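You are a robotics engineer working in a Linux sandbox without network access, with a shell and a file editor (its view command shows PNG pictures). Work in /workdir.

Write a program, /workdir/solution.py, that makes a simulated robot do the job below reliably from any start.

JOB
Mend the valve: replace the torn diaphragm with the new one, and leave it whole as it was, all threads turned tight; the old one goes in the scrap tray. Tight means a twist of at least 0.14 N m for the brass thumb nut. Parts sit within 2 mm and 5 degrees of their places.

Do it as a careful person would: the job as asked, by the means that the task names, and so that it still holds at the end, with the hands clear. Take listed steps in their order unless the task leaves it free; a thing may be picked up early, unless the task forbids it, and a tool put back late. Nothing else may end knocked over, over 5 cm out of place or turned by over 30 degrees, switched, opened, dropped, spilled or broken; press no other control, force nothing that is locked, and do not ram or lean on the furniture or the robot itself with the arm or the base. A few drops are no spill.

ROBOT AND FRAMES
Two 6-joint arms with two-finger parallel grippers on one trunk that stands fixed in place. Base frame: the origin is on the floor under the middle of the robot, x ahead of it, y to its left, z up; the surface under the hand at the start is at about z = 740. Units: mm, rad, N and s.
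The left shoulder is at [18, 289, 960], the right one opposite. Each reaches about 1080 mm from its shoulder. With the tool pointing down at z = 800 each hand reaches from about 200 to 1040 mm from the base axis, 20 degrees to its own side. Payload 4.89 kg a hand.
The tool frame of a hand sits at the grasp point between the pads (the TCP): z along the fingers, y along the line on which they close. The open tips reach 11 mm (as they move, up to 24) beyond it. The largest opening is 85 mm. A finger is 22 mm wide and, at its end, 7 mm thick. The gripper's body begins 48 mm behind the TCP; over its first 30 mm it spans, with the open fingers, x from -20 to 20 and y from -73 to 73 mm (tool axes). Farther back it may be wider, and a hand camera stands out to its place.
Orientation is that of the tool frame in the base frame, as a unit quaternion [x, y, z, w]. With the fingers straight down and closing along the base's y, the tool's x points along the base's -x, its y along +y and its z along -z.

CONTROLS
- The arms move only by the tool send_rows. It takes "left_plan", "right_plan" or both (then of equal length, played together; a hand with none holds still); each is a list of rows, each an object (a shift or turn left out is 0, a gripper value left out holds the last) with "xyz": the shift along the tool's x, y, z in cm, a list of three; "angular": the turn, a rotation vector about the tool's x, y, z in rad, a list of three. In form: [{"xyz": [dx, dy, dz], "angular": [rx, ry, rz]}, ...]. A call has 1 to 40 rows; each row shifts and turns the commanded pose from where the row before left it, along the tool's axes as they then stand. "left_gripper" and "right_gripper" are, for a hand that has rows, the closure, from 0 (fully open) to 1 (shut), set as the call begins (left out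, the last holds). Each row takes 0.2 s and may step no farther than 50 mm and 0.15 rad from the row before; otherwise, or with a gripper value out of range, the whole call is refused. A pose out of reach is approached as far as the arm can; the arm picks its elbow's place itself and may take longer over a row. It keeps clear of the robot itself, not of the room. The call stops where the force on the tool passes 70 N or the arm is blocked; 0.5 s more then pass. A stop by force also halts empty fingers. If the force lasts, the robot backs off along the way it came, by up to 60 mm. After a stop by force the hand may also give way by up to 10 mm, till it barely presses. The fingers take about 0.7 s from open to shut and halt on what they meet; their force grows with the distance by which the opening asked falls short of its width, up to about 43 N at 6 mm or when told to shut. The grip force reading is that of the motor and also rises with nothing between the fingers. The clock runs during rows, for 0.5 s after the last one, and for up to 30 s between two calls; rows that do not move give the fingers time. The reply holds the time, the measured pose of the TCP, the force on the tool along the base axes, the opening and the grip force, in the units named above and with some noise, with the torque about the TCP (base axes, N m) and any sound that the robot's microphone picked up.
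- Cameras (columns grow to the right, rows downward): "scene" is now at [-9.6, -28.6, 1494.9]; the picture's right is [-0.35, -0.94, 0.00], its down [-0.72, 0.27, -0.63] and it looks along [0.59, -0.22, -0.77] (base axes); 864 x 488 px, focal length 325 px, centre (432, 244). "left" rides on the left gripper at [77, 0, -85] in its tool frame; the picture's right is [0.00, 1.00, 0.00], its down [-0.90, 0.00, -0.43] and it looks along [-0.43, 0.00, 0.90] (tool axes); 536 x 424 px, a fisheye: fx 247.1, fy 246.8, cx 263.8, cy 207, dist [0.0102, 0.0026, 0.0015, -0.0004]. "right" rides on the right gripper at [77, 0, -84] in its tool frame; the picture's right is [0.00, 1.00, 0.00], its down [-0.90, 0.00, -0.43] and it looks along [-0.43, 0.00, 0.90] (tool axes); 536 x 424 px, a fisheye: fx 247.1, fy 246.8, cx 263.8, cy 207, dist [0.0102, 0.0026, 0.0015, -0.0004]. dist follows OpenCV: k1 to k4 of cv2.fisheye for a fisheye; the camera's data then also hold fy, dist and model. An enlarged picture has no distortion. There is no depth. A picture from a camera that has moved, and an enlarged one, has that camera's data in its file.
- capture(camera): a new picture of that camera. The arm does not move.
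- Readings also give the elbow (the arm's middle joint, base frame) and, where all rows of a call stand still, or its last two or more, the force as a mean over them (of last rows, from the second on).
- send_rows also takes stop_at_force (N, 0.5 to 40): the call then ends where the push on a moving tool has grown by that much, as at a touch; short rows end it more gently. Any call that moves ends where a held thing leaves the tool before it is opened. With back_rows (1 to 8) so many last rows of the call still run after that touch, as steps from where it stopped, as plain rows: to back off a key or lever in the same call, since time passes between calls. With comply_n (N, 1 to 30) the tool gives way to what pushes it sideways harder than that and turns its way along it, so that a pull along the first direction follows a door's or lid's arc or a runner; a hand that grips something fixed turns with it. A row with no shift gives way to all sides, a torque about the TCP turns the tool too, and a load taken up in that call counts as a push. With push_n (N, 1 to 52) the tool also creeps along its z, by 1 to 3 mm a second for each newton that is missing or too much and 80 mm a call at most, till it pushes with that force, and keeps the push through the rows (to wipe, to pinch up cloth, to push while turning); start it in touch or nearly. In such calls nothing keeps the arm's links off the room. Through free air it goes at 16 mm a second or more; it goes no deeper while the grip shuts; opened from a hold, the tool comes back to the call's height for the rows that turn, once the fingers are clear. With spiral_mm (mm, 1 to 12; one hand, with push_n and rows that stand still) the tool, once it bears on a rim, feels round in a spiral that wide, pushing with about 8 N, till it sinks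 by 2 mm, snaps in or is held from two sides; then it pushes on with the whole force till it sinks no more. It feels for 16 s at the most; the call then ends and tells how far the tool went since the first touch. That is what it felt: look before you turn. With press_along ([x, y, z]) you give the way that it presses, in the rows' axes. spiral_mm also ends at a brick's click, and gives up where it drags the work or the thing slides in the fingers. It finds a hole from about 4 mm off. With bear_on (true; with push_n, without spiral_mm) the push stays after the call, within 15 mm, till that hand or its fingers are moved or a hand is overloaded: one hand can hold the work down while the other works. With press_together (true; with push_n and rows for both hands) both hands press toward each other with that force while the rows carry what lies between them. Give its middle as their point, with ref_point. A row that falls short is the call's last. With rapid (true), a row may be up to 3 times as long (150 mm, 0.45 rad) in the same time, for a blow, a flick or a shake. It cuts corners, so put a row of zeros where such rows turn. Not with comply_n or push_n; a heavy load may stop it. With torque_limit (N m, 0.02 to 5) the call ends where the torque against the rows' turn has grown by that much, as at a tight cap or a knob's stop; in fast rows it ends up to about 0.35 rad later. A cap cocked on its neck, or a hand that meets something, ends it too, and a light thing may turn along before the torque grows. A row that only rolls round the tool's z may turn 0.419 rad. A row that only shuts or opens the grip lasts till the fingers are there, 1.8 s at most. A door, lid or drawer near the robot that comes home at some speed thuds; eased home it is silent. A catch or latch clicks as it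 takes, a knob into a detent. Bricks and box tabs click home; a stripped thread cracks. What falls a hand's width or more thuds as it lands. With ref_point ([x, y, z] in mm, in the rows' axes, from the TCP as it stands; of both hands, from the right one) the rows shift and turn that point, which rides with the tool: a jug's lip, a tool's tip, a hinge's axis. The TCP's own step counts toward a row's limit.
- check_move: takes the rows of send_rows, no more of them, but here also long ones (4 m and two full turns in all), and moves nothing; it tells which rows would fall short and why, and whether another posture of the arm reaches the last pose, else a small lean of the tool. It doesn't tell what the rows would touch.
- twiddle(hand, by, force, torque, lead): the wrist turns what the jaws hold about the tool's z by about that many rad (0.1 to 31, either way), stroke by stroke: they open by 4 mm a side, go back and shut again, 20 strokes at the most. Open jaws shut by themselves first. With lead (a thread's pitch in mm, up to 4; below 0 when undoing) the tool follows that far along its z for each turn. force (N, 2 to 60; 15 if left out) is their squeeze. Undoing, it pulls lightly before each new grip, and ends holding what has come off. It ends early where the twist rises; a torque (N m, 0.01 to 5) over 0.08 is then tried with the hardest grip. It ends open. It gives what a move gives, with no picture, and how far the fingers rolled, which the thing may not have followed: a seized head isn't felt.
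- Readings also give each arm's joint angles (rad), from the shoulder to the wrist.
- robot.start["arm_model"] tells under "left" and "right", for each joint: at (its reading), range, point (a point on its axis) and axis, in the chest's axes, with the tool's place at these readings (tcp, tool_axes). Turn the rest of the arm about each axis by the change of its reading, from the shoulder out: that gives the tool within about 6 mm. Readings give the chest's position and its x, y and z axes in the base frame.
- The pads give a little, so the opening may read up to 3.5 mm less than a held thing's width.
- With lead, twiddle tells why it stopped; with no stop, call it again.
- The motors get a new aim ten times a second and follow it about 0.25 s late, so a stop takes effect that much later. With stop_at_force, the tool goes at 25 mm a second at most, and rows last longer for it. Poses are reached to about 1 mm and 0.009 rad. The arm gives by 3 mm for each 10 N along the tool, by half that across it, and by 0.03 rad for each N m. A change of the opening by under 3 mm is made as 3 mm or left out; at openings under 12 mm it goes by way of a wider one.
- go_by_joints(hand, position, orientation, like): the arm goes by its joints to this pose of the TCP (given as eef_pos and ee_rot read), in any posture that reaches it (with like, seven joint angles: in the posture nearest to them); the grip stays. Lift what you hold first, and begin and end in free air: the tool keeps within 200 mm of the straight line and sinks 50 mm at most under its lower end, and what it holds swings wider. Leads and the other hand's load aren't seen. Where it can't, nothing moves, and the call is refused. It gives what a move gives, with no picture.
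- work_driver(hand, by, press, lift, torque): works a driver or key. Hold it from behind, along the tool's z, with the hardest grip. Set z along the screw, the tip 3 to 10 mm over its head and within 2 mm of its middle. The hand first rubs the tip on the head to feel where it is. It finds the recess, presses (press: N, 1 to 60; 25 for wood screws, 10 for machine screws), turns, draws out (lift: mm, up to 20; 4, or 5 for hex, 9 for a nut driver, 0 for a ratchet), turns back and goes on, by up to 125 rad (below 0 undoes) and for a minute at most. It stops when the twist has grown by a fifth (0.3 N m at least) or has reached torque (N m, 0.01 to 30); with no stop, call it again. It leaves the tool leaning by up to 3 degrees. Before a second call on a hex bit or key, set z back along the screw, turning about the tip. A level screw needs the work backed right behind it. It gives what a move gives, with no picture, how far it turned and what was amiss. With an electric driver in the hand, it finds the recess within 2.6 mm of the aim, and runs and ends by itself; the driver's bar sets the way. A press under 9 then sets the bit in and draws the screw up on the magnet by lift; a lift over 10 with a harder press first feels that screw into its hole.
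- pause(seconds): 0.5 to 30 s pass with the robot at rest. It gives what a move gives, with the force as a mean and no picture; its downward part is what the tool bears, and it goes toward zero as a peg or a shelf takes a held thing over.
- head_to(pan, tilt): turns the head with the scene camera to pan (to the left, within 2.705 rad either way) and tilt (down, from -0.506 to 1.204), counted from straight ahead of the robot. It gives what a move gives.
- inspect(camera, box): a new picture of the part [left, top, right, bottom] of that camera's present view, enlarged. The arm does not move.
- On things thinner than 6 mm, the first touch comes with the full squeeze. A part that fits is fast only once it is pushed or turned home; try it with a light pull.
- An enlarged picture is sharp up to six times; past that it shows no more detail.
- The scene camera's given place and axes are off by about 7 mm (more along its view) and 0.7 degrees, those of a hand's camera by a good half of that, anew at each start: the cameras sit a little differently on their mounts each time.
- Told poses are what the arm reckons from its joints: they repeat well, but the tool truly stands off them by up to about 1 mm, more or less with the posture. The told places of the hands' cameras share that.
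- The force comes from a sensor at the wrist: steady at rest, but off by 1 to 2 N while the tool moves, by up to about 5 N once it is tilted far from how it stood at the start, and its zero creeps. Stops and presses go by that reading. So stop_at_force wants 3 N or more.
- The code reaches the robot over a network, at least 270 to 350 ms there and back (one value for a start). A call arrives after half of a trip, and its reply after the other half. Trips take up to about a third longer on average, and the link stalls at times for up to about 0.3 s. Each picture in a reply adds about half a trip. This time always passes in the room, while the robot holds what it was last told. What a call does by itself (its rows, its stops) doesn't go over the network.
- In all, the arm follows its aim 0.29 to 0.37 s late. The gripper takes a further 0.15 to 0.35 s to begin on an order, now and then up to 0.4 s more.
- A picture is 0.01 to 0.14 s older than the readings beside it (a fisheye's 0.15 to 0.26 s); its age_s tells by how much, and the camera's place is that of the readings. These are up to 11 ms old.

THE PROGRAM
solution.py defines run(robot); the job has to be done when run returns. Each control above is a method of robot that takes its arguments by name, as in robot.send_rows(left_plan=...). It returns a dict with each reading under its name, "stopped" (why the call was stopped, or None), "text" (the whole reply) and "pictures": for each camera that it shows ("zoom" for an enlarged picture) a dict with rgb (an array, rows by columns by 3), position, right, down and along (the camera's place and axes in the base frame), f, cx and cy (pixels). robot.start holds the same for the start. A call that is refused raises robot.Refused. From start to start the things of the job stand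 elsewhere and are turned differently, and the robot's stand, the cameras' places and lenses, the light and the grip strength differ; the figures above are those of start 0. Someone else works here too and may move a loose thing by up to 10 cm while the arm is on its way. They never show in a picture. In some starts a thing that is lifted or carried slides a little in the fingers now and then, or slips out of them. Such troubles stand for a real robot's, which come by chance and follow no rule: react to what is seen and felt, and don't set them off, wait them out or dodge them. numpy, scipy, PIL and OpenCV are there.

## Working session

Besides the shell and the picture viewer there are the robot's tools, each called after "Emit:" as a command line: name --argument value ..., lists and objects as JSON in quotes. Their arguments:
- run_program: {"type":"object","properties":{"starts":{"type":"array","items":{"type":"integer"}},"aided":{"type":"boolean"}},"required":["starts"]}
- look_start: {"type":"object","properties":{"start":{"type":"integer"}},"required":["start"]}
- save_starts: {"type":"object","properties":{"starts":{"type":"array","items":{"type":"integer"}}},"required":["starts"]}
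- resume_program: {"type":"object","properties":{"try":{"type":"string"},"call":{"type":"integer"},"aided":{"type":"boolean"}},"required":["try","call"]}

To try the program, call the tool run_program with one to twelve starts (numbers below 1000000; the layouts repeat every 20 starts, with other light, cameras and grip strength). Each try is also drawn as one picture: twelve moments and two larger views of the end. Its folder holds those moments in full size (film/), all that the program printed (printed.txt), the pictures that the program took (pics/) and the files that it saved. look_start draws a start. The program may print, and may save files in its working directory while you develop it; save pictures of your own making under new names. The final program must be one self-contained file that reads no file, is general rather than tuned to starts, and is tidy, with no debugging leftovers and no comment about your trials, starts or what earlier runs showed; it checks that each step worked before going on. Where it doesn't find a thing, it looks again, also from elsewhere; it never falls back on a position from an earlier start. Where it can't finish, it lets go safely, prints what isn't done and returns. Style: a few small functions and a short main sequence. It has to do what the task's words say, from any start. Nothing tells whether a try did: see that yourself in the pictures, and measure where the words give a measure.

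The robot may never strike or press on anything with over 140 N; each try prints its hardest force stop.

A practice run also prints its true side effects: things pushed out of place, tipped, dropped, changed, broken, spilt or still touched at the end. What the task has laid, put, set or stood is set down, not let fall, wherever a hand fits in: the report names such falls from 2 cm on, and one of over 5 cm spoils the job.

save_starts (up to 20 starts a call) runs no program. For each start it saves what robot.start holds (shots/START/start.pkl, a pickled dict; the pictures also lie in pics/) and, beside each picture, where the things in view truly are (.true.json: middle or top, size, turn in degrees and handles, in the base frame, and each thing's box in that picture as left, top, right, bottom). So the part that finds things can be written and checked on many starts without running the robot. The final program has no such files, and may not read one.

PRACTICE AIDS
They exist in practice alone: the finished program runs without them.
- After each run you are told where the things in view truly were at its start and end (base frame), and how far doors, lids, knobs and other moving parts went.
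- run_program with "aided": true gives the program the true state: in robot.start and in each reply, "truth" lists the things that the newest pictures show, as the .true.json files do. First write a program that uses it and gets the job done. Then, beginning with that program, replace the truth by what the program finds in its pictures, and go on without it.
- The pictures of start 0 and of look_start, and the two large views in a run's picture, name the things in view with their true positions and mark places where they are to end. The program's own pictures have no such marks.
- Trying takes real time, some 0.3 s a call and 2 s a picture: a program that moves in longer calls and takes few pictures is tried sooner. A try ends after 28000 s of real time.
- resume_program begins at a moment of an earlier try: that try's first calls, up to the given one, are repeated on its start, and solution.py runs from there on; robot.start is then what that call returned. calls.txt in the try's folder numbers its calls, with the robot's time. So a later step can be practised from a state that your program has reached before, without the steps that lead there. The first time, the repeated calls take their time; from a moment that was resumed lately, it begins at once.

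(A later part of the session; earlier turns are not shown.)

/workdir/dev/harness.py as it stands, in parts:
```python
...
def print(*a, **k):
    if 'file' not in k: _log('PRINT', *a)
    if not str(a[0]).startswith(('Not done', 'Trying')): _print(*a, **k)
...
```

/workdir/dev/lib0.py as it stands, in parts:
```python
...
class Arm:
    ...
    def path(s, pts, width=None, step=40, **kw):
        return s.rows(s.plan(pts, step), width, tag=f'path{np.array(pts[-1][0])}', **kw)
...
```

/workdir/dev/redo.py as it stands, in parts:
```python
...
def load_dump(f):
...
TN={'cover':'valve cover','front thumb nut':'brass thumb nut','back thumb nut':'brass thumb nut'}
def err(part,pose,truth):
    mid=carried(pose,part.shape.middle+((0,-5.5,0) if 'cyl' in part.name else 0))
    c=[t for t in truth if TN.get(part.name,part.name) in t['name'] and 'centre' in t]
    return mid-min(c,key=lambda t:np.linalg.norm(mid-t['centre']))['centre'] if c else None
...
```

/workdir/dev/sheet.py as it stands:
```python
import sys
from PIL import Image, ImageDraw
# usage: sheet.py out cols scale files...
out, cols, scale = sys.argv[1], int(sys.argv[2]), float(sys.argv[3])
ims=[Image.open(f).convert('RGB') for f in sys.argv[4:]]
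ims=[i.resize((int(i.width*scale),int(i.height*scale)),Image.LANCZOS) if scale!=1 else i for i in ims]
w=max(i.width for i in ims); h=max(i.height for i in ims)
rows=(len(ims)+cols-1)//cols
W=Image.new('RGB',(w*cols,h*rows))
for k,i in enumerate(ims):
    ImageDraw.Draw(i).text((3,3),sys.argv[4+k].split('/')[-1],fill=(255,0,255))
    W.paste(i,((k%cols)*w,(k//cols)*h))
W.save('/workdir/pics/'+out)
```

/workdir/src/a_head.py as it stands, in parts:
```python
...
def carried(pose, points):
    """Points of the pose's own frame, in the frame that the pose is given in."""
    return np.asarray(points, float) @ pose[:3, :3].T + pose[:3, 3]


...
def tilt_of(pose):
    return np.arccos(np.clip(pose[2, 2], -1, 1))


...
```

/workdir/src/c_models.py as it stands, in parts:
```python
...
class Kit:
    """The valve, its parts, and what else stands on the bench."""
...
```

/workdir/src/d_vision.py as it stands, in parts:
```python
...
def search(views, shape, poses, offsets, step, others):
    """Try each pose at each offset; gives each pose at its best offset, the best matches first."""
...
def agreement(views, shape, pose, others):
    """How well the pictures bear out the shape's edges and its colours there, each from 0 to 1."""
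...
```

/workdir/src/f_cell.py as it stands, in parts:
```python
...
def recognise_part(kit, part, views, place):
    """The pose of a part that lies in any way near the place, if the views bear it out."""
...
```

```bash
cd /workdir && cat src/g_handle.py src/h_job.py
```

```text
# ---------------------------------------------------------------- handling parts

PLAY = 12    # how much wider than a part the jaws open
SQUEEZE = 7  # how much narrower than a part they are told to shut
STROKE = 5.4
TORQUES = (0.3, 0.3, 0.25, 0.21)  # for a nut, in N m; the lesser ones in case the fingers slip on it


def backed(tool, distance):
    return tool @ pose_at((0, 0, -distance))


def lean_of(hold):
    """The pitch of the hand at which a part that is held so stands upright."""
    return np.arctan2(hold[0, 2], -hold[2, 2])


def levelled(part):
    """The part's pose without the noise in its tilt, and a round part's with its y axis level."""
    pose, tilt = part.pose, tilt_of(part.pose)
    if tilt < 0.05:
        pose = turned((0, 0, 0), 0 if part.round else yaw_of(pose))
    elif part.round:
        pose = turned((0, 0, 0), np.arctan2(pose[1, 2], pose[0, 2]), tilt)
    return shifted(pose, part.place - carried(pose, part.shape.middle))


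def grasps(arm, part):
    """Tool poses that grip the part, those first that let it be stood up with the least leaning."""
    found = []
    for (rank, grip), pitch in product(enumerate(part.grips), np.linspace(*LEANS, 22)):
        for way in grip.ways:
            x, y, z = part.pose[:3, :3] @ (np.cos(way), np.sin(way), 0)
            if abs(z) > 0.45:
                continue
            tool = turned(carried(part.pose, grip.point), np.arctan2(-x, y), 0, np.arcsin(z)) @ tool_at((0, 0, 0), 0, pitch)
            lean = lean_of(tool.T @ part.pose)
            cost = (4 * abs(lean - np.clip(lean, *LEANS)) + abs(lean) + 0.7 * abs(pitch) + 3 * abs(z)
                    + 0.05 * abs(arm.wrist_angle(tool)) + 0.5 * rank)
            for depth, aside in product(np.arange(grip.depth, 1.9, -1.5), (0, -5, 5)):
                loss = 0.3 * (grip.depth / depth - 1) + 0.04 * abs(aside)
                found.append((cost + loss, tool @ pose_at((aside, 0, depth - tip_reach(grip.width))), grip.width))
    return [(tool, width) for _, tool, width in sorted(found, key=lambda entry: entry[0])]


def best_grasp(cell, part, arms):
    """The first of the arms that can grip the part, with its tool pose and the part's width there."""
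    for arm in arms:
        for tool, width in grasps(arm, part):
            if (all(is_free(cell.kit, arm, backed(tool, back), width + PLAY) for back in (0, 12, 25, 40, 55))
                    and is_free(cell.kit, arm, tool, width, part)):
                return arm, tool, width
    raise Stuck(f"no hand can get at the {part.name}")


def close_on(arm, part, width, squeeze=SQUEEZE):
    arm.jaws(width - squeeze)
    if not width - 4 < arm.opening < width + 3:
        arm.jaws(width + PLAY)
        part.lose()
        raise Trouble(f"the fingers missed the {part.name}")


def take(arm, part, tool, width):
    """Count the part as held by the tool at that pose."""
    arm.load, arm.width = part, width
    arm.grasp(np.linalg.inv(tool) @ part.pose)
    part.pose, part.last_place = None, None


def lift(kit, arm):
    """Draw the part off what it lies on, along its own axis where that points up, and clear of the studs."""
    part, pose = arm.load, arm.pose @ arm.hold
    goals = [shifted(arm.pose, 25 * (pose[:3, 2] if 0.15 < tilt_of(pose) < 1 else UP))]
    lowest = carried(pose, part.shape.hull)[:, 2].min()
    if gap(pose[:3, 3], kit.valve.place) < 45 and lowest > BENCH + 50:
        goals.append(at_least(goals[0], arm.pose[2, 3] + kit.valve.pose[2, 3] + STUD_TOP + 8 - lowest))
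    if not arm.move(*goals, step=5, stop_at_force=25):
        arm.let_go(arm.width + PLAY)
        part.lose()
        raise Trouble(f"the {part.name} does not come free")


def pick_up(cell, part, arms):
    kit = cell.kit
    part.pose = thought = levelled(part)
    arm, tool, width = best_grasp(cell, part, arms)
    travel(cell, arm, backed(tool, 55), width + PLAY)
    if not is_there(kit, arm, part):
        raise Trouble(f"the {part.name} is not where it was")
    if part in kit.nuts and is_on_stud(kit, part):
        unscrew(kit, arm, part)
    else:
        tool = part.pose @ np.linalg.inv(thought) @ tool
        if not arm.move(tool, step=5, stop_at_force=8):
            part.lose()
            raise Trouble(f"the fingers met something at the {part.name}")
        close_on(arm, part, width)
        take(arm, part, arm.pose, width)
    lift(kit, arm)


def lower(arm, tool, beyond, force):
    """Go gently down to the pose and a little beyond; how far above it the hand came to bear."""
    if arm.pose[2, 3] - tool[2, 3] < 8 or arm.move(shifted(tool, 6 * UP), step=3, stop_at_force=force + 1):
        arm.move(shifted(tool, -beyond * UP), step=1, stop_at_force=force)
    return arm.pose[2, 3] - tool[2, 3]


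def resting_poses(kit, arm, spot):
    """Free tool poses that put the part down at the spot, as nearly upright as may be."""
    lean, yaw = np.clip(lean_of(arm.hold), *LEANS), arm.coordinates(arm.pose)[3]
    hull, middle = carried(arm.hold, arm.load.shape.hull), carried(arm.hold, arm.load.shape.middle)
    for pitch, turn in product(np.linspace(lean, 0, 1 + int(abs(lean) / 0.06)), sorted(wrapped(circle(12)), key=abs)):
        tool = tool_at((0, 0, 0), yaw + turn, pitch)
        lowest = carried(tool, np.vstack([hull, hand_model(round(arm.opening))[1]]))[:, 2].min()
        tool = shifted(tool, spot - np.r_[carried(tool, middle)[:2], lowest])
        stages = [shifted(tool, 3 * UP), shifted(tool, 45 * UP), backed(tool, 55)]
        if all(is_free(kit, arm, stage, arm.width + PLAY) for stage in stages):
            yield tool


def looks_bare(arm, spot):
    """Whether the camera sees only the bench round the spot below the held part."""
    view, radius = arm.look(), arm.load.shape.radius + 6
    places = spot + lattice((radius, radius, 0), 3)
    places = places[view.shows(places, [(arm.load.shape, shifted(arm.pose @ arm.hold, -2 * UP))])]
    return len(places) == 0 or sample(view.masks["green"], view.project(places)).mean() > 0.8


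def hover_over(cell, arm, spot):
    """Carry the held part to just above the spot. False if the arm cannot put it down there."""
    tool = next(resting_poses(cell.kit, arm, spot), None)
    if tool is not None:
        travel(cell, arm, shifted(tool, 45 * UP))
    return tool is not None


def set_down(kit, arm, spot):
    """Lower the held part on to the spot, let go, and see how it stands."""
    part = arm.load
    check_hold(arm)
    tool = next(resting_poses(kit, arm, spot), None)
    if tool is None or abs(lower(arm, tool, 10, 4)) > 8:
        kit.shunned.append(spot)
        raise Trouble(f"the {part.name} does not come to rest where it should")
    arm.move(shifted(arm.pose, (arm.force[2] > 3) * UP))
    arm.let_go(arm.width + PLAY)
    arm.move(backed(arm.pose, 55))
    if tilt_of(part.pose) > 0.25:
        part.lose()
    else:
        part.pose = turned((*part.place[:2], spot[2]), yaw_of(part.pose))
        is_there(kit, arm, part)


def free_spots(cell, part):
    """Places on the bench that both arms reach, with room for the part and the fingers, nearest first."""
    kit, centre = cell.kit, cell.kit.valve.pose[:3, 3]
    spots = lattice((260, 260, 0), 20) + centre
    spots = spots[(kit.room(spots + 5 * UP) > part.shape.radius + 32) & (np.linalg.norm(spots - centre, axis=1) > 120)]
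    for spot in sorted(spots, key=lambda spot: gap(spot, centre) + 2 * max(0, spot[0] - centre[0] + 50)):
        if all(gap(spot, other) > 45 for other in kit.shunned) and all(gap(spot, arm.base) < 860 for arm in cell.arms):
            yield spot


def park(cell, arm):
    """Set the held part down on the bench."""
    for spot in free_spots(cell, arm.load):
        if hover_over(cell, arm, spot):
            if looks_bare(arm, spot):
                set_down(cell.kit, arm, spot)
                return True
            cell.kit.shunned.append(spot)
    raise Stuck(f"there is no room for the {arm.load.name}")


def is_off_valve(kit, part):
    return part.place[2] < BENCH + 45


def stands_on_bench(kit, part):
    return tilt_of(part.pose) < 0.1 and part.pose[2, 3] < BENCH + 3


def scrap(cell, arm):
    """Lay the held part in the tray. False if this arm cannot."""
    kit, tray = cell.kit, cell.kit.tray
    for _ in range(3):
        if tray.pose is None:
            find_standing(cell, [tray], kit.valve.place)
        if tray.pose is None:
            break
        if not hover_over(cell, arm, carried(tray.pose, TRAY_FLOOR * UP)):
            return False
        if is_there(kit, arm, tray):
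            set_down(kit, arm, carried(tray.pose, TRAY_FLOOR * UP))
            return True
    raise Stuck("the scrap tray is nowhere to be seen")


def is_scrapped(kit, part):
    return kit.tray.pose is not None and np.all(np.abs(local(kit.tray.pose, part.place)) < (38, 58, 28))


def seat_for(kit, arm):
    """The pose of the held part in its seat, turned so that the hand has room there; None if there is none."""
    part = arm.load
    if abs(lean_of(arm.hold)) > (1.5 if part is kit.piston else 0.2):
        return None
    wrist = STROKE / 2 if part in kit.nuts else arm.wrist_angle(arm.pose)
    offset = (kit.new.pose - kit.seat(kit.new))[:3, 3] * (1, 1, 0) if part is kit.pad else part.rest * UP
    seats = [spun(shifted(kit.seat(part), offset), spin) for spin in part.spins]
    tools = [seat @ np.linalg.inv(arm.hold) for seat in seats]
    for seat, tool in sorted(zip(seats, tools), key=lambda pair: abs(arm.wrist_angle(pair[1]) - wrist)):
        if all(is_free(kit, arm, shifted(tool, rise * UP), arm.width + PLAY, margin=-0.5) for rise in (1, 15, 40, 80)):
            return seat
    return None


def insert(arm, seat):
    """Lower the held part into its seat; where it catches on the way, feel round for the opening."""
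    part, tool = arm.load, seat @ np.linalg.inv(arm.hold)
    arm.move(shifted(tool, (part.entry + 3) * UP), step=4, stop_at_force=12)
    if part.entry < 5 or arm.move(shifted(tool, (part.entry - 5) * UP), step=1, stop_at_force=8):
        lower(arm, tool, 5, 6 if part.round else 12)
    for enough in (0.7, 1.8, 1.8, 1.8):
        if arm.pose[2, 3] - tool[2, 3] > enough:
            arm.send([{}] * 2, push_n=8, spiral_mm=3, press_along=(-arm.pose[2, :3]).tolist())
    if arm.pose[2, 3] - tool[2, 3] > 2.5:
        raise Trouble(f"the {part.name} does not go into its seat")


def fit(cell, arm):
    """Put the held part in its place in the valve. False if it has to be gripped anew for that."""
    kit, part = cell.kit, arm.load
    seat = seat_for(kit, arm) if arm is cell.arms[0] else None
    if seat is None:
        return False
    hover = shifted(seat, (kit.valve.pose[2, 3] + STUD_TOP + 8 - seat[2, 3]) * UP)
    travel(cell, arm, hover @ np.linalg.inv(arm.hold))
    if not check_hold(arm) or seat_for(kit, arm) is None:
        return False
    insert(arm, seat)
    if part in kit.nuts:
        arm.twist(arm.wrist_angle(arm.pose) + STROKE / 2)
    arm.let_go(arm.width + PLAY)
    arm.move(backed(arm.pose, 55))
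    inspect_seat(cell, part, seat)
    return True


def inspect_seat(cell, part, seat):
    """Look from two sides how the part lies that should be at that pose."""
    part.pose = seat
    confirm(cell.kit, part, close_looks(cell, cell.arms[0], part.place, part.shape.radius, (0.9, -0.9)))


def is_seated(kit, part, above=0.0):
    """Whether the part is in its place and turn, and lies flat there, or no more than so far above."""
    seat = kit.seat(part)
    turn = min(abs(wrapped(yaw_of(part.pose) - yaw_of(seat) - spin)) for spin in part.spins)
    rise = part.pose[2, 3] - seat[2, 3]
    return (gap(part.pose[:3, 3], seat[:3, 3]) < 2.2 and (part.round or turn < 0.07)
            and rise > -2.5 and rise + 20 * tilt_of(part.pose) < 2 + above)


def is_on_stud(kit, nut):
    return is_seated(kit, nut, above=nut.rest + 0.5)


def back_off(cell):
    for arm in cell.arms:
        if arm.pose[2, 3] < 1000:
            arm.move(shifted(arm.pose, 80 * UP), step=10)


def bring(cell, part, deliver, has_arrived, arms):
    """Get the part from wherever it is to where deliver puts it, whatever goes wrong on the way."""
    troubled = False
    for _ in range(30):
        holder = next((arm for arm in cell.arms if arm.load), None)
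        try:
            if troubled:
                back_off(cell)
            if holder:
                if troubled or not deliver(cell, holder):
                    park(cell, holder)
            elif part.pose is None:
                find_part(cell, part)
            elif has_arrived(cell.kit, part):
                return
            else:
                pick_up(cell, part, arms)
            troubled = False
        except Trouble as trouble:
            print(f"Trying again: {trouble}.")
            troubled = True
    raise Stuck(f"the {part.name} does not get to its place")


# ---------------------------------------------------------------- the thumb nuts

def over_nut(kit, arm, nut, wrist):
    """With open fingers, turn the wrist to that angle and come down round the nut's head."""
    grip = nut.grips[0]
    place = np.r_[kit.seat(nut)[:2, 3], nut.pose[2, 3] + grip.point[2] - grip.depth + tip_reach(grip.width)]
    tool = tool_at(place, arm.heading(tool_at(place, 0)) + wrist)
    if abs(arm.wrist_angle(arm.pose) - wrist) > 0.1:
        arm.twist(arm.wrist_angle(arm.pose) - wrist, lead=0)
    if not arm.move(tool, step=5, stop_at_force=8):
        raise Trouble(f"the fingers met something at the {nut.name}")


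def turn_nut(kit, arm, nut, way, squeeze, **options):
    """One stroke of the wrist, on (1) or off (-1); the fingers stay shut."""
    over_nut(kit, arm, nut, way * STROKE / 2)
    unloaded = arm.force
    close_on(arm, nut, nut.grips[0].width, squeeze)
    arm.twist(way * STROKE, **options)
    height = nut.pose[2, 3] - kit.seat(nut)[2, 3] - way * THREAD_PITCH * STROKE / (2 * np.pi)
    nut.pose = shifted(kit.seat(nut), np.clip(height, 0, nut.rest) * UP)
    return unloaded


def unscrew(kit, arm, nut):
    """Undo the nut till a light pull shows it free, and keep hold of it."""
    width = nut.grips[0].width
    for _ in range(12):
        unloaded = turn_nut(kit, arm, nut, -1, SQUEEZE)
        before = arm.pose
        arm.send([{"xyz": [0, 0, -0.15]}] * 2 + [{}] * 3)
        if abs(arm.force[2] - unloaded[2]) < 4 and arm.pose[2, 3] - before[2, 3] > 2:
            return take(arm, nut, before, width)
        arm.jaws(width + PLAY)
    raise Stuck(f"the {nut.name} does not come off")


def go_to_nut(cell, arm, nut):
    travel(cell, arm, tool_at(nut.pose[:3, 3] + 50 * UP, arm.coordinates(arm.pose)[3]), nut.grips[0].width + PLAY)


def run_down(cell, arm, nut):
    """Screw the nut on till it bears on the cover; whether it got there."""
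    kit, width = cell.kit, nut.grips[0].width
    go_to_nut(cell, arm, nut)
    for _ in range(11):
        turn_nut(kit, arm, nut, 1, 3, torque_limit=0.15)
        bears = arm.stopped
        arm.jaws(width + PLAY)
        if bears:
            break
    arm.move(backed(arm.pose, 40))
    inspect_seat(cell, nut, nut.pose)
    return nut.pose is not None and is_seated(kit, nut)


def screw_on(cell, nut):
    for _ in range(3):
        bring(cell, nut, fit, is_on_stud, cell.arms)
        try:
            if run_down(cell, cell.arms[0], nut):
                return
        except Trouble as trouble:
            print(f"Trying again: {trouble}.")
            back_off(cell)
        bring(cell, nut, park, is_off_valve, cell.arms)
    raise Stuck(f"the {nut.name} does not run down its thread")


def tighten(cell, nut):
    arm = cell.arms[0]
    go_to_nut(cell, arm, nut)
    for torque in TORQUES:
        over_nut(cell.kit, arm, nut, 1.5)
        arm.note(arm.robot.twiddle(hand=arm.name, by=1.5, force=20, torque=torque, lead=THREAD_PITCH))
        tight = "torque asked for" in (arm.stopped or "")
        arm.jaws(nut.grips[0].width + PLAY)
        if tight:
            arm.move(backed(arm.pose, 40))
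            return
    raise Stuck(f"the {nut.name} does not get tight")


# ---------------------------------------------------------------- the job

def find_valve(cell):
    """Find the valve and set up both cameras on it."""
    kit = cell.kit
    whole = kit.whole_valve()
    find_standing(cell, [whole], np.array([680, 50, BENCH]))
    if whole.pose is None:
        raise Trouble("the valve is nowhere to be seen")
    for arm in reversed(cell.arms):
        calibrate(cell, arm, whole)
    kit.valve.pose = whole.pose
    for part in kit.stack:
        part.pose = kit.seat(part)


def look_round(cell):
    """Find what stands round the valve."""
    kit = cell.kit
    find_standing(cell, [kit.leaflet, kit.tray, kit.rest], kit.valve.place)
    if kit.tray.pose is None:
        raise Trouble("the scrap tray is nowhere to be seen")
    find_part(cell, kit.new)


def take_off(cell, part):
    bring(cell, part, park, is_off_valve, cell.arms)


def throw_away(cell, part):
    arms = sorted(cell.arms, key=lambda arm: gap(arm.base, cell.kit.tray.place))
    bring(cell, part, scrap, is_scrapped, arms)


def put_in(cell, part):
    bring(cell, part, fit, is_seated, cell.arms)


def look_into(cell, cylinder):
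    """See that the sleeve still stands on the piston in the cylinder; if not, find it and set it aside."""
    kit = cell.kit
    if kit.riders:
        if confirm(kit, kit.sleeve, close_looks(cell, cell.arms[0], carried(cylinder.pose, 30 * UP), 22, (0.9, -0.9))):
            return
        while kit.riders:
            kit.riders.pop().lose()
    bring(cell, kit.sleeve, park, stands_on_bench, cell.arms)


def withdraw(cell):
    """Set down what a hand still holds, and take both hands away from the bench."""
    for arm in cell.arms:
        try:
            if arm.load:
                back_off(cell)
                park(cell, arm)
        except (Trouble, Stuck) as trouble:
            print(f"While letting go: {trouble}.")
        if not arm.load:
            arm.move(at_least(arm.pose, 1000), arm.home)


def plan(kit):
    """The leaflet's steps backwards, and then forwards with the new diaphragm."""
    return ([(take_off, part) for part in (*kit.nuts, kit.cover, kit.cylinder)]
            + [(look_into, kit.cylinder)]
            + [(take_off, part) for part in (kit.piston, kit.guide, kit.pad)]
            + [(throw_away, kit.old)]
            + [(put_in, part) for part in (kit.new, kit.pad, kit.guide, kit.cylinder)]
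            + [(look_into, kit.cylinder)]
            + [(put_in, part) for part in (kit.piston, kit.sleeve, kit.cover)]
            + [(step, nut) for step in (screw_on, tighten) for nut in kit.nuts])


def persist(cell, step, *things):
    """Do a step, and begin it anew if it goes wrong."""
    for _ in range(3):
        try:
            return step(cell, *things)
        except Trouble as trouble:
            print(f"Trying again: {trouble}.")
            back_off(cell)
    raise Stuck("the same step went wrong three times")


def run(robot):
    cell = Cell(robot)
    steps = plan(cell.kit)
    try:
        persist(cell, find_valve)
        persist(cell, look_round)
        while steps:
            persist(cell, *steps[0])
            steps.pop(0)
        print("The valve is mended.")
    except (Trouble, Stuck, robot.Refused) as trouble:
        print(f"Stopped: {trouble}.")
        for step, part in steps:
            print(f"Not done: {step.__name__.replace('_', ' ')} the {part.name}.")
    withdraw(cell)
```

```bash
cd /workdir && cat dev/harness.py dev/s_drop.py dev/t11.py dev/redo.py; cat dev/sum.sh; cat build.sh; ls runs | tail -30
```

```text
# ================================================================ development harness
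import time as _time, sys as _sys, pickle as _pickle, traceback as _tb
np.set_printoptions(precision=2, suppress=True, linewidth=220)
_DEV = dict(truth={}, n=0, clock=0, t0=_time.time(), cell=None, k=0)
_LOG = open('log.txt', 'w')
def _log(*a):
    print(f"[{_DEV['n']:4d} {_DEV['clock']:5.0f}s {_time.time()-_DEV['t0']:5.0f}r]", *a, file=_LOG, flush=True)
_print = print
def print(*a, **k):
    if 'file' not in k: _log('PRINT', *a)
    if not str(a[0]).startswith(('Not done', 'Trying')): _print(*a, **k)
_TN = {'cover': 'valve cover', 'front thumb nut': 'brass thumb nut', 'back thumb nut': 'brass thumb nut'}
def _truth(part, near=None):
    n = _TN.get(part.name, part.name)
    c = [t for t in _DEV['truth'] if n in t['name'] and 'centre' in t]
    if not c: return None
    return min(c, key=lambda t: np.linalg.norm(np.array(t['centre']) - near)) if near is not None else c[0]
def _err(part, pose):
    if pose is None: return 'None'
    mid = carried(pose, part.shape.middle + ((0, -5.5, 0) if 'cylinder' in part.name else 0)); t = _truth(part, mid)
    s = f"at {mid} tilt {np.degrees(tilt_of(pose)):.1f} yaw {np.degrees(yaw_of(pose)):.1f}"
    return s + (f" | err {mid - t['centre']} tilt {t.get('tilt')} yaw {t['yaw']}" if t else '')
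def _overlay(view, shape, pose, others, tag):
    im = view.picture['rgb'].copy()
    if pose is not None:
        for u, v in seen_edges(view, shape, pose, others)[1]: cv2.circle(im, (int(u * 8), int(v * 8)), 8, (255, 0, 255), -1, cv2.LINE_AA, 3)
    _DEV['k'] += 1
    cv2.imwrite(f"ov_{_DEV['k']:03d}_{_DEV['n']}_{tag.replace(' ', '_')}.jpg", im[..., ::-1])
class _Robot:
    def __init__(s, r): s._r = r; s.start = r.start; s.Refused = r.Refused; _DEV['truth'] = r.start.get('truth', [])
    def __getattr__(s, k):
        def call(**kw):
            r = getattr(s._r, k)(**kw); _DEV['n'] += 1; _DEV['clock'] = r.get('clock', _DEV['clock']); _DEV['truth'] = r.get('truth', _DEV['truth'])
            h = 'right' if 'right_plan' in kw or kw.get('hand') == 'right' else 'left'
            if 'clock' in r and ('spiral_mm' in kw or r['stopped'] and 'changed by as' not in r['stopped'] or r.get('heard') or _DEV.get('verbose')):
                _log('   call', k, h, np.array(r[h + '_eef_pos']), 'F', r[h + '_contact_force'], 'o', r[h + '_opening'], (r['stopped'] or '')[:70], r.get('heard') or '')
            return r
        return call
def _wrap(name, after):
    f = globals()[name]
    def g(*a, **k):
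        try: r = f(*a, **k)
        except (Trouble, Stuck) as e:
            _log(name, 'raised', e); raise
        after(r, *a, **k); return r
    g.__name__ = name
    globals()[name] = g
def _a_agree(r, views, shape, pose, others): _DEV['agree'] = (np.array(r), views, shape, pose, others)
def _last(tag, save=False):
    r, views, shape, pose, others = _DEV['agree']
    for v in views: _overlay(v, shape, pose, others, tag)
    if save: _pickle.dump([(v.picture, v.pose, v.hand[1], [tuple(q) for q in v.hand[0].prisms]) for v in views] + [pose, [([tuple(q) for q in s.prisms], p) for s, p in others], _DEV['truth']], open(f"dump_{_DEV['k']:03d}.pkl", 'wb'))
    return f"agree {r} ov{_DEV['k']}"
_wrap('agreement', _a_agree)
_wrap('calibrate', lambda r, cell, arm, t: _log('calibrate', arm.name, t.pose[:3, 3], f"{np.degrees(yaw_of(t.pose)):.2f}", arm.mount[:3, 3], _last('calib')))
_wrap('recognise_standing', lambda r, kit, t, views, place: _log('standing', t.name, len(views), _err(t, r), r is not None and (agreement(views, t.shape, r, kit.bodies(t)), _last(t.name, True))[1]))
_wrap('recognise_part', lambda r, kit, t, views, place: _log('recognise', t.name, place, _err(t, r), _last('rec ' + t.name, True)))
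_wrap('confirm', lambda r, kit, t, views: _log('confirm', t.name, len(views), _err(t, _DEV['agree'][3]), r, _last('conf ' + t.name, not r or _DEV.get('dump'))))
_wrap('check_hold', lambda r, arm: _log('hold', arm.load.name, carried(arm.hold, arm.load.shape.middle), f"lean {np.degrees(lean_of(arm.hold)):.1f}", _err(arm.load, arm.pose @ arm.hold).split('|')[-1], r, _last('hold ' + arm.load.name, not r or _DEV.get('dump'))))
_wrap('take', lambda r, arm, part, tool, w: _log('take', part.name, carried(arm.hold, part.shape.middle), f"lean {np.degrees(lean_of(arm.hold)):.1f} o {arm.opening}"))
_wrap('best_grasp', lambda r, cell, p, arms: _log('grasp', p.name, r[0].name, r[1][:3, 3], np.degrees(r[0].coordinates(r[1])[3:]), r[2]))
_wrap('lower', lambda r, arm, tool, b, f: _log('lower', arm.load.name, f"{r:.2f}", 'xy', (arm.pose - tool)[:2, 3], 'F', arm.force))
_wrap('insert', lambda r, arm, seat: _log('inserted', _err(arm.load, seat)))
_wrap('turn_nut', lambda r, kit, arm, nut, way, sq, **o: _log('stroke', way, f"o {arm.opening} F {arm.force - r}", _err(nut, nut.pose).split('|')[-1]))
for _n in ('take_off', 'throw_away', 'put_in', 'look_into', 'screw_on', 'tighten'):
    _wrap(_n, lambda r, cell, p, _n=_n: (_log('=====', _n, p.name, _err(p, p.pose)), _save(cell)))
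def _save(cell):
    _pickle.dump(dict(poses={t.name: t.pose for t in cell.kit.things}, mounts=[a.mount for a in cell.arms], riders=[t.name for t in cell.kit.riders], start=_DEV['start']), open(f"state_{_DEV['n']}.pkl", 'wb'))
def _restore(cell, path):
    d = _pickle.load(open(path, 'rb'))
    for t in cell.kit.things: t.pose = d['poses'][t.name]
    for a, m in zip(cell.arms, d['mounts']): a.mount = m
    cell.kit.riders = [t for t in cell.kit.riders if d['riders'] and (d['riders'] == 2 or t.name in d['riders'])]
def _resume(robot, path, start=None):
    d = _pickle.load(open(path, 'rb'))
    robot.start = _DEV['start'] = d.get('start') or _pickle.load(open(f'/workdir/shots/{start}/start.pkl', 'rb'))
    cell = Cell(robot); _restore(cell, path)
    r = robot.pause(seconds=0.5)
    for a in cell.arms: a.note(r)
    return cell
def _steps(cell, a, b=None):
    for step, part in plan(cell.kit)[a:b]: persist(cell, step, part)
_run = run
def run(robot):
    _DEV['start'] = dict(robot.start)
    try:
        (globals().get('_scenario') or _run)(_Robot(robot))
    except Exception:
        _log(_tb.format_exc()[-900:])
    _log('end')
_rng = None
def _scenario(robot):
    global _rng
    _rng = np.random.default_rng(int(abs(sum(robot.start['left_eef_pos']) * 10)) + _DEV.get('salt', 0))
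    send = Arm.send
    def dropping(self, rows, opening=None, **o):
        moving = sum(np.abs(r.get('xyz', [0])).sum() for r in rows)
        if self.load and len(rows) >= 4 and moving > 2 and 'push_n' not in o and _rng.random() < (0.14 if o.get('stop_at_force') == 25 else 0.03):
            k = int(_rng.integers(1, len(rows) - 1)); part = self.load
            send(self, rows[:k], **o)
            _log('INJECT drop', part.name, carried(self.pose @ self.hold, part.shape.middle) - _DEV['cell'].kit.valve.pose[:3, 3])
            send(self, rows[k:k + 2], min(85, self.width + 8)); send(self, [{}], self.width - 7)
        send(self, rows, opening, **o)
    Arm.send = dropping
    init = Cell.__init__
    def keep(self, robot): init(self, robot); _DEV['cell'] = self
    Cell.__init__ = keep
    _run(robot)
from redo import *
kit=Kit()
out=[]
for s in range(0,20,2):
    p=load_pic(f'/workdir/shots/{s}/pics/000_right.png'); tr=json.load(open(f'/workdir/shots/{s}/pics/000_right.true.json'))['things']
    t=[t for t in tr if t['name']=='scrap tray']
    if not t: continue
    v=View(p,np.eye(4),(hand_model(85)[0],pose_at((0,0,3000))))
    pose=align([v],kit.tray.shape,pose_at((*t[0]['centre'][:2],740)),[],(8,8,0,0,0,.1),8)[0]
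    out.append(agreement([v],kit.tray.shape,pose,[]))
print(np.array(out).T)
rng=np.random.default_rng(0)
for f in sorted(glob.glob('/workdir/runs/027_start1*/dump_*.pkl')):
    tag=glob.glob(os.path.dirname(f)+f'/ov_{f[-7:-4]}_*')[0]
    if '_rec_' not in tag: continue
    views,pose,others,truth,kind,name=load_dump(f)
    part=next(t for t in kit.things if t.name==name)
    c=[t for t in truth if TN.get(name,name) in t['name'] and 'centre' in t]
    mid=carried(pose,part.shape.middle); c=[t for t in c if np.linalg.norm(mid-t['centre'])<15]
    if not c or 'new dia' in name and rng.random()<0.6: continue
    kit.bodies=lambda *a: others; t0=time.time()
    p=recognise_part(kit,part,views,np.array(c[0]['centre'])+rng.normal(0,7,3))
    print(f[14:26],f[-7:-4],name,None if p is None else (err(part,p,truth),round(np.degrees(tilt_of(p))),np.array(agreement(views,part.shape,p,others))),c[0]['tilt'],f"{time.time()-t0:.0f}s",flush=True)
"""re-run confirm / hold fits on dumps: redo.py run [filter]"""
from vt import *
import os,re
G=load_src(); globals().update(G)
def load_dump(f):
    d=pickle.load(open(f,'rb')); pose,others,truth=d[-3:]
    views=[]
    for pic,vp,hp,hpr in d[:-3]:
        v=View(pic,np.eye(4),(Shape(*[Prism(*q) for q in hpr]),hp)); v.pose=vp; views.append(v)
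    others=[(Shape(*[Prism(*q) for q in pr]),p) for pr,p in others]
    k=f[-7:-4]; tag=os.path.basename(glob.glob(os.path.dirname(f)+f'/ov_{k}_*')[0])[:-4].split('_',3)[2:]
    kind=tag[0] if tag[0] in('hold','conf','rec') else tag[1].split('_')[0]
    name=os.path.basename(glob.glob(os.path.dirname(f)+f'/ov_{k}_*')[0])[:-4].split('_',4)[4].replace('_',' ')
    return views,pose,others,truth,kind,name
TN={'cover':'valve cover','front thumb nut':'brass thumb nut','back thumb nut':'brass thumb nut'}
def err(part,pose,truth):
    mid=carried(pose,part.shape.middle+((0,-5.5,0) if 'cyl' in part.name else 0))
    c=[t for t in truth if TN.get(part.name,part.name) in t['name'] and 'centre' in t]
    return mid-min(c,key=lambda t:np.linalg.norm(mid-t['centre']))['centre'] if c else None
if __name__=='__main__':
    kit=Kit(); ims=[]
    for f in sorted(sum([glob.glob(f'/workdir/runs/{r}*/dump_*.pkl') for r in sys.argv[1].split(',')],[])):
        views,pose,others,truth,kind,name=load_dump(f)
        if len(sys.argv)>2 and not re.search(sys.argv[2],kind+' '+name+' '+f): continue
        part=next(t for t in kit.things if t.name==name); e0=err(part,pose,truth)
        if kind=='conf':
            part.pose=pose; kit.bodies=lambda *a: others; ok=confirm(kit,part,views); p=part.pose if ok else pose
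        elif kind=='hold':
            class A: pass
            a=A(); a.load=part; a.pose=views[0].hand[1]; a.hold=np.linalg.inv(a.pose)@pose; a.look_at=lambda *x: views[0]; ok=check_hold(a); p=a.pose@a.hold
        else: continue
        print(f[14:17],f[-7:-4],kind,name,ok,'old',e0,'new',err(part,p,truth),f"tilt {np.degrees(tilt_of(p)):.1f} yaw {np.degrees(yaw_of(p)):.1f}",np.array(agreement(views,part.shape,p,others)))
        ims.append(overlay(G,views[0],part.shape,p,1,others))
    if ims: sheet(ims[:15],5,size=330)
#!/bin/bash
# sum.sh RUN : short account of each start
for d in /workdir/runs/$1_start*; do echo "--- $(basename $d) $(tail -1 $d/log.txt | cut -c1-20)"; grep -E "INJECT|left the tool|PRINT (Try|Stop|While)|recognise|False|passed its limit|Error|blocked" $d/log.txt | grep -v "slipped out" | sed -E 's/ at \[[^]]*\]//; s/yaw [-0-9.]*//g; s/ +/ /g; s/ [0-9]+s [0-9]+r\]/]/' | cut -c1-${2:-125} | tail -n +2 | head -${3:-14}; done
#!/bin/bash
# build.sh [extra files...]  -> solution.py
cd /workdir; cat src/*.py "$@" > solution.py; python3 -m py_compile solution.py && wc -l solution.py
023_start1
023_start2
023_start3
023_start5
023_start6
023_start7
023_start8
024_start5
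025_start4
026_start7
027_start100
027_start101
027_start102
027_start105
027_start106
027_start108
027_start111
027_start112
027_start113
027_start114
028_start120
028_start121
028_start122
028_start125
028_start129
028_start131
028_start135
028_start136
028_start137
028_start138
```

```bash
cd /workdir && cat dev/vt.py dev/sub.py; ls runs/*/ov_*_rec_* | awk -F/ '{print $2}' | sort | uniq -c | awk '{printf "%s:%s ", $2,$1}'; echo; dev/sum.sh 028 150 30 | grep -A32 -E "start(121|122|131)" | head -120
```

```text
import sys, json, pickle, time
import numpy as np, cv2
from PIL import Image
np.set_printoptions(precision=2, suppress=True, linewidth=200)
import glob
def load_src(*names):
    g={}
    src=''.join(open(f).read() for f in sorted(glob.glob('/workdir/src/*.py')) if not names or f.split('/')[-1][0] in names)
    exec(compile(src,'src','exec'),g); return g
def load_pic(path):
    d=json.load(open(path.replace('.png','.json')))
    for k in ('position','right','down','along'): d[k]=np.array(d[k],float)
    d['rgb']=np.array(Image.open(path).convert('RGB')); return d
def overlay(G, view, shape, pose, scale=2, others=(), crop=True, img=None, col=(255,0,255)):
    im=cv2.resize(view.picture['rgb'],None,fx=scale,fy=scale,interpolation=cv2.INTER_CUBIC) if img is None else img
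    _,px,_=G['seen_edges'](view,shape,pose,others)
    for u,v in (px+0.5)*scale-0.5: cv2.circle(im,(int(u*8),int(v*8)),8,col,-1,cv2.LINE_AA,3)
    if crop and len(px):
        a=np.maximum((px.min(0)-12)*scale,0).astype(int); b=((px.max(0)+12)*scale).astype(int); im=im[a[1]:b[1],a[0]:b[0]]
    return im
def sheet(ims, cols, name='a.png', size=None):
    if size: ims=[cv2.resize(i,None,fx=size/max(i.shape[:2]),fy=size/max(i.shape[:2]),interpolation=cv2.INTER_AREA) for i in ims]
    w=max(i.shape[1] for i in ims); h=max(i.shape[0] for i in ims); rows=-(-len(ims)//cols)
    W=np.zeros((h*rows,w*cols,3),np.uint8)
    for k,i in enumerate(ims): W[(k//cols)*h:(k//cols)*h+i.shape[0],(k%cols)*w:(k%cols)*w+i.shape[1]]=i
    Image.fromarray(W).save('/workdir/pics/'+name)
def sub(f,a,b,n=1):
    f='/workdir/'+f
    s=open(f).read(); assert a in s,(f,a); open(f,'w').write(s.replace(a,b) if n==0 else s.replace(a,b,n))
def cut(f,a,b,new):
    f='/workdir/'+f; s=open(f).read(); i=s.index(a); j=s.index(b,i); open(f,'w').write(s[:i]+new+s[j:])
017_start4:3 018_start4:12 023_start0:45 023_start1:18 023_start2:3 023_start3:9 023_start7:3 027_start101:57 027_start102:165 027_start106:9 027_start108:33 027_start112:6 027_start113:6 027_start114:78 028_start120:15 028_start121:72 028_start122:27 028_start125:12 028_start129:21 028_start131:39 028_start135:27 028_start136:15 028_start137:30 028_start138:21 
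--- 028_start121 [ 649  1382s  1467r]
[ 179] INJECT drop back thumb nut [ 18.8 -18.85 166.61]
[ 194] recognise back thumb nut [788.43 31.4 889.42] tilt 0.5 | err [-0.49 0.35 0.34] tilt 0 agree [0.92 0.99] ov28
[ 294] INJECT drop thrust pad [ -0.32 0.24 126.5 ]
[ 309] recognise thrust pad [769.42 50.39 829.91] tilt 0.5 | err [-0.35 1.04 -0.11] tilt 0 agree [0.89 1. ] ov46
[ 317] call send_rows left [769.7 50.7 906. ] F [0.0, 0.4, -0.4] o 19.2 stopped in row 15 (left hand): the held thing left the tool; the comma 
[ 330] recognise thrust pad [769.68 50.74 828.69] tilt 0.5 | err [-0.07 0.86 -0.01] tilt 0 agree [0.91 1. ] ov50
[ 359] INJECT drop torn diaphragm [ 1.3 -0.64 121.35]
[ 375] recognise torn diaphragm [770.73 49.21 819.06] None agree [0.6 1. ] ov57
[ 394] recognise torn diaphragm [778.78 33.02 776.45] None agree [0.65 1. ] ov60
[ 407] recognise torn diaphragm [765.7 55.46 821.87] None agree [0.64 1. ] ov63
[ 420] recognise torn diaphragm [784.43 18.08 758.65] None agree [0. 0.] ov66
[ 432] recognise torn diaphragm [769.63 50.15 813.66] None agree [0.62 1. ] ov69
[ 449] recognise torn diaphragm [774.25 58.95 778.96] None agree [0.64 1. ] ov72
[ 462] recognise torn diaphragm [762.51 35.15 819.11] None agree [0.59 1. ] ov75
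[ 474] recognise torn diaphragm [785.94 90.22 758.52] None agree [0.53 0.05] ov78
[ 490] recognise torn diaphragm [784.63 43.13 819.11] None agree [0.62 1. ] ov81
[ 503] recognise torn diaphragm [ 818.56 -231.67 748.66] None agree [0.11 0.45] ov84
[ 516] recognise torn diaphragm [752.24 26.21 774.71] None agree [0.61 1. ] ov87
[ 534] recognise torn diaphragm [734.48 54.89 758.57] None agree [0.17 0.18] ov90
[ 547] recognise torn diaphragm [762.99 91.01 758.68] None agree [0.24 0. ] ov93
[ 560] recognise torn diaphragm [762.32 4.49 758.03] None agree [0.74 0. ] ov96
[ 576] recognise torn diaphragm [ 818.26 -261.71 748.04] None agree [0.19 0.39] ov99
[ 589] recognise torn diaphragm [738.06 29.84 755.72] None agree [0. 0.] ov102
[ 603] recognise torn diaphragm [800.14 16.16 778.83] None agree [0.69 1. ] ov105
[ 620] recognise torn diaphragm [816.22 47.68 756.49] None agree [0.11 0. ] ov108
[ 635] recognise torn diaphragm [794.63 50.15 778.42] None agree [0.62 1. ] ov111
[ 647] recognise torn diaphragm [594.13 -21.39 787.11] None agree [0.31 0.01] ov114
[ 647] PRINT Stopped: the torn diaphragm is nowhere to be seen.
--- 028_start122 [ 395   985s  1207r]
[ 204] INJECT drop cover [ 0.03 -0.17 126.85]
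[ 219] recognise cover [619.95 -50.92 878.83] tilt 0.3 | err [-0.31 -0.14 0.2 ] tilt 0 agree [0.94 0.88] ov31
[ 247] INJECT drop air cylinder [ 0.29 -0.08 131.3 ]
[ 262] recognise air cylinder [620.26 -50.46 842.18] tilt 0.0 | err [-0.69 -0.59 0.16] tilt 0 agree [0.85 0.86] ov38
[ 269] INJECT drop air cylinder [ -0.2 0.18 118.97]
[ 284] recognise air cylinder [618.4 -50.18 840.95] tilt 0.0 | err [ 0.03 -0.84 0.5 ] tilt 0 agree [0.83 0.84] ov42
[ 293] INJECT drop air cylinder [-17.46 -7.56 167.81]
[ 308] recognise air cylinder [566.33 -73.91 764.99] None agree [0.35 0.6 ] ov46
[ 327] recognise air cylinder [623.55 -5.32 763.41] None agree [0.28 0.76] ov49
[ 340] recognise air cylinder [420.41 -79.99 759.72] tilt 147.4 | err [ 0.24 -0.29 -0.14] tilt 147 agree [0.95 0.92] ov52
[ 348] confirm stroke sleeve 2 tilt 147.4 False agree [0. 0.] ov54
[ 360] recognise stroke sleeve [438.59 -84.77 754.79] None agree [0.35 0.07] ov57
[ 378] recognise stroke sleeve [619.6 -50.45 853.08] None agree [0.51 0.11] ov60
[ 393] PRINT Stopped: the stroke sleeve is nowhere to be seen.
--- 028_start125 [ 681  1428s  1706r]
[ 120] INJECT drop front thumb nut [-19.25 18.9 156.81]
[ 135] recognise front thumb nut [651.19 19. 888.83] tilt 0.5 | err [0.46 0.18 0.22] tilt 0 agree [0.98 1. ] ov25
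[ 145] INJECT drop front thumb nut [-19.36 19.03 167.8 ]
[ 160] recognise front thumb nut [651.08 19.03 888.81] tilt 0.3 | err [0.45 0.1 0.07] tilt 0 agree [0.94 1. ] ov29
[ 421] INJECT drop guide plate [-158.36 -98.63 106. ]
[ 436] recognise guide plate [511.97 -98.63 747.81] tilt 0.3 | err [0.62 0.36 0.11] tilt 0 agree [0.85 0.95] ov65
--- 028_start129 [ 718  1591s  1862r]
[ 126] INJECT drop front thumb nut [-119.87 -19.42 28.27]
[ 141] recognise front thumb nut [600.8 30.32 750.28] tilt 0.4 | err [-0.69 -0.28 1.06] tilt 0 agree [0.95 0.97] ov26
[ 257] INJECT drop guide plate [ 0.03 0.04 114.1 ]
[ 272] recognise guide plate [719.25 47.76 832.11] tilt 0.1 | err [ 0.02 -0.52 0.38] tilt 0 agree [0.78 1. ] ov41
[ 325] confirm scrap tray 1 tilt 0.0 | err [1.54 0.25 0.5 ] tilt 0 False agree [0.39 0.82] ov49
[ 351] confirm new diaphragm 1 tilt 0.0 | err [-36.45 -87.4 -0.09] tilt 0 False agree [0. 0.] ov55
[ 351] PRINT Trying again: the new diaphragm is not where it was.
[ 364] recognise new diaphragm [671.49 184.16 746.91] None agree [0.02 0. ] ov58
[ 382] recognise new diaphragm [709.03 266.01 751.47] tilt 0.6 | err [-0.46 -0.18 0.49] tilt 0 agree [0.86 0.94] ov61
[ 441] INJECT drop guide plate [-139.03 119.24 21.5 ]
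--
--- 028_start131 [ 784  1938s  2295r]
[ 197] INJECT drop back thumb nut [-119.57 40.62 42.8 ]
[ 212] recognise back thumb nut [550.08 190.55 749.04] tilt 0.1 | err [ 0.34 -0.47 0.8 ] tilt 0 agree [0.98 0.78] ov29
[ 227] INJECT drop cover [ -59.58 -139.96 24.78]
[ 230] PRINT Trying again: the cover does not come to rest where it should.
[ 307] INJECT drop thrust pad [ -59.17 -200.63 45.35]
[ 322] recognise thrust pad [610.69 -50.5 748.09] tilt 0.5 | err [-0.65 -0.47 1.17] tilt 180 agree [0.96 0.98] ov46
[ 331] call send_rows right [689. 29.2 916.8] F [-0.5, 0.3, 0.0] o 4.7 stopped in row 7 (right hand): the held thing left the tool; the comma thud
[ 345] recognise torn diaphragm [688.2 29.5 748.79] tilt 1.0 | err [-0.02 0.21 0.27] tilt 0 agree [0.93 0.95] ov50
[ 353] INJECT drop torn diaphragm [ 12.94 -85.74 16.44]
[ 370] recognise torn diaphragm [682.82 64.32 748.78] tilt 0.3 | err [-0.14 0.21 -0.12] tilt 0 agree [0.95 0.95] ov54
[ 378] INJECT drop torn diaphragm [ 11.98 -85.02 12.24]
[ 395] recognise torn diaphragm [682.07 64.94 748.18] tilt 0.3 | err [ 0.08 -0.1 0.52] tilt 0 agree [0.96 0.92] ov58
[ 425] INJECT drop new diaphragm [-16.1 127.82 22.06]
[ 440] recognise new diaphragm [653.88 277.58 748.99] tilt 0.2 | err [-0.51 -0.18 0.11] tilt 0 agree [0.89 0.97] ov66
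[ 484] PRINT Trying again: the thrust pad does not go into its seat.
[ 504] INJECT drop thrust pad [ -60.26 -200.01 17.2 ]
[ 519] recognise thrust pad [609.61 -49.99 749.54] tilt 0.3 | err [-0.53 -0.18 0.48] tilt 180 agree [0.97 0.96] ov78
[ 526] INJECT drop thrust pad [ -60.29 -199.62 16.04]
[ 541] recognise thrust pad [609.49 -49.95 749.18] tilt 0.8 agree [0.97 0.95] ov82
[ 559] PRINT Trying again: the thrust pad does not go into its seat.
[ 590] PRINT Trying again: the thrust pad does not go into its seat.
[ 621] PRINT Trying again: the thrust pad does not go into its seat.
[ 641] INJECT drop thrust pad [ -59.5 -200.5 11.1]
[ 656] recognise thrust pad [610.08 -50.44 748.44] tilt 0.2 agree [0.97 0.94] ov98
[ 674] PRINT Trying again: the thrust pad does not go into its seat.
[ 705] PRINT Trying again: the thrust pad does not go into its seat.
[ 726] INJECT drop thrust pad [ -59.86 -200.2 126.3 ]
[ 741] recognise thrust pad [609.72 -50.34 748.64] tilt 0.2 agree [0.95 0.97] ov110
[ 749] INJECT drop thrust pad [ -36.83 -184.29 89.34]
[ 764] recognise thrust pad [632.55 -34.23 749.58] None agree [0.52 0.87] ov114
--- 028_start135 [ 767  1640s  1890r]
[ 199] INJECT drop cover [ -0.04 0.06 141.95]
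```

```bash
cd /workdir/dev && cat > bench_rec.py <<'EOF'
"""bench_rec.py k n [filter]: re-run recognise_part on the dumps that have the part in view"""
from redo import *
kit=Kit(); k,n=int(sys.argv[1]),int(sys.argv[2])
cases=[]
for f in sorted(glob.glob('/workdir/runs/0*/dump_*.pkl')):
    if f[14:17]<'023': continue
    tag=glob.glob(os.path.dirname(f)+f'/ov_{f[-7:-4]}_*')
    if not tag or '_rec_' not in tag[0]: continue
    cases.append(f)
seen=[]
todo=[]
for f in cases:
    views,pose,others,truth,kind,name=load_dump(f)
    if len(views)<2: continue
    # where the views' axes meet
    A=sum(np.eye(3)-np.outer(v.pose[:3,2],v.pose[:3,2]) for v in views); b=sum((np.eye(3)-np.outer(v.pose[:3,2],v.pose[:3,2]))@v.pose[:3,3] for v in views)
    aim=np.linalg.solve(A,b)
    c=[t for t in truth if TN.get(name,name) in t['name'] and 'centre' in t and np.linalg.norm(aim-t['centre'])<32]
    if 'nut' in name: c=[t for t in c if not any(np.linalg.norm(carried(p,s.middle)-t['centre'])<4 and len(s.prisms)==4 for s,p in others)]
    key=(f[14:26],name,tuple(np.round(np.array(c[0]['centre'])/3)) if c else None)
    if seen.count(key)>=(3 if c else 1) or (name=='new diaphragm' and c and sum(s[1]==name for s in seen)>6): continue
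    seen.append(key); todo.append((f,aim,c[0] if c else None))
for f,aim,t in todo[k::n]:
    views,pose,others,truth,kind,name=load_dump(f)
    if len(sys.argv)>3 and not re.search(sys.argv[3],name+' '+f): continue
    part=next(x for x in kit.things if x.name==name)
    kit.bodies=lambda *a: others; kit.valve.pose=others[0][1]; t0=time.time()
    p=recognise_part(kit,part,views,aim)
    if t is None: ok=p is None; e=None if p is None else err(part,p,truth)
    else:
        e=None if p is None else err(part,p,truth); tl=t.get('tilt',0); tl=min(tl,180-tl) if part in kit.reversible else tl
        ok=p is not None and np.linalg.norm(e)<3.5 and abs(np.degrees(tilt_of(p))-tl)<6
    print('ok  ' if ok else 'BAD ',f[14:26],f[-7:-4],name,'truth',t and t.get('tilt'),t and round(t['centre'][2]),'->',None if p is None else (e,round(np.degrees(tilt_of(p))),np.array(agreement(views,part.shape,p,others))),f"{time.time()-t0:.0f}s",flush=True)
EOF
export OMP_NUM_THREADS=1 OPENBLAS_NUM_THREADS=1; (timeout 570 python3 bench_rec.py 0 2 > /tmp/b0.txt 2>&1 & timeout 570 python3 bench_rec.py 1 2 > /tmp/b1.txt 2>&1; wait); cat /tmp/b0.txt /tmp/b1.txt | cut -c1-3 | sort | uniq -c; grep -h -v "^ok" /tmp/b0.txt /tmp/b1.txt | cut -c1-170; tail -n 3 /tmp/b0.txt
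```

```text
     11 BAD
     82 ok 
BAD  027_start102 047 piston truth 0 761 -> None 4s
BAD  027_start114 084 air cylinder truth None None -> (array([-0.17,  1.21, -0.15]), 0, array([0.81, 0.8 ])) 24s
BAD  028_start121 069 torn diaphragm truth 0 814 -> None 3s
BAD  028_start122 057 stroke sleeve truth 106 753 -> None 2s
BAD  028_start131 050 torn diaphragm truth None None -> (array([-0.01,  0.22,  0.24]), 1, array([0.94, 0.97])) 4s
BAD  028_start131 114 thrust pad truth 86 753 -> None 4s
BAD  028_start121 057 torn diaphragm truth 0 814 -> None 3s
BAD  028_start121 063 torn diaphragm truth 0 814 -> None 3s
BAD  028_start131 046 thrust pad truth None None -> (array([-0.61, -0.45,  1.15]), 1, array([0.96, 0.99])) 3s
BAD  028_start131 078 thrust pad truth 180 747 -> (array([-0.52, -0.17,  0.47]), 0, array([0.96, 0.96])) 3s
BAD  028_start135 035 cover truth None None -> (array([ 0.33, -0.79,  0.91]), 0, array([0.95, 0.84])) 27s
ok   028_start138 057 thrust pad truth 0 747 -> (array([ 0.25, -0.62, -0.3 ]), 0, array([0.96, 0.89])) 4s
ok   028_start138 065 thrust pad truth 0 747 -> (array([ 0.12, -0.4 , -0.46]), 0, array([0.94, 0.87])) 3s
ok   028_start138 090 front thumb nut truth 90 750 -> (array([ 0.74, -0.13,  0.52]), 90, array([0.95, 0.81])) 3s
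```

```bash
cd /workdir && python3 dev/sheet.py a.png 6 0.62 runs/027_start102/ov_04[567]_* runs/028_start122/ov_05[567]_* runs/028_start131/ov_11[234]_* runs/028_start131/ov_07[678]_* && grep -h -E "ov47$" runs/027_start102/log.txt
```

```text
[ 259   574s   638r] recognise piston [ 540.61 -230.77  763.  ] at [ 541.08 -229.82  761.14] tilt 0.4 yaw -19.1 | err [ 1.08 -0.82  0.14] tilt 0 yaw -90.0 agree [0.92 0.37] ov47
```

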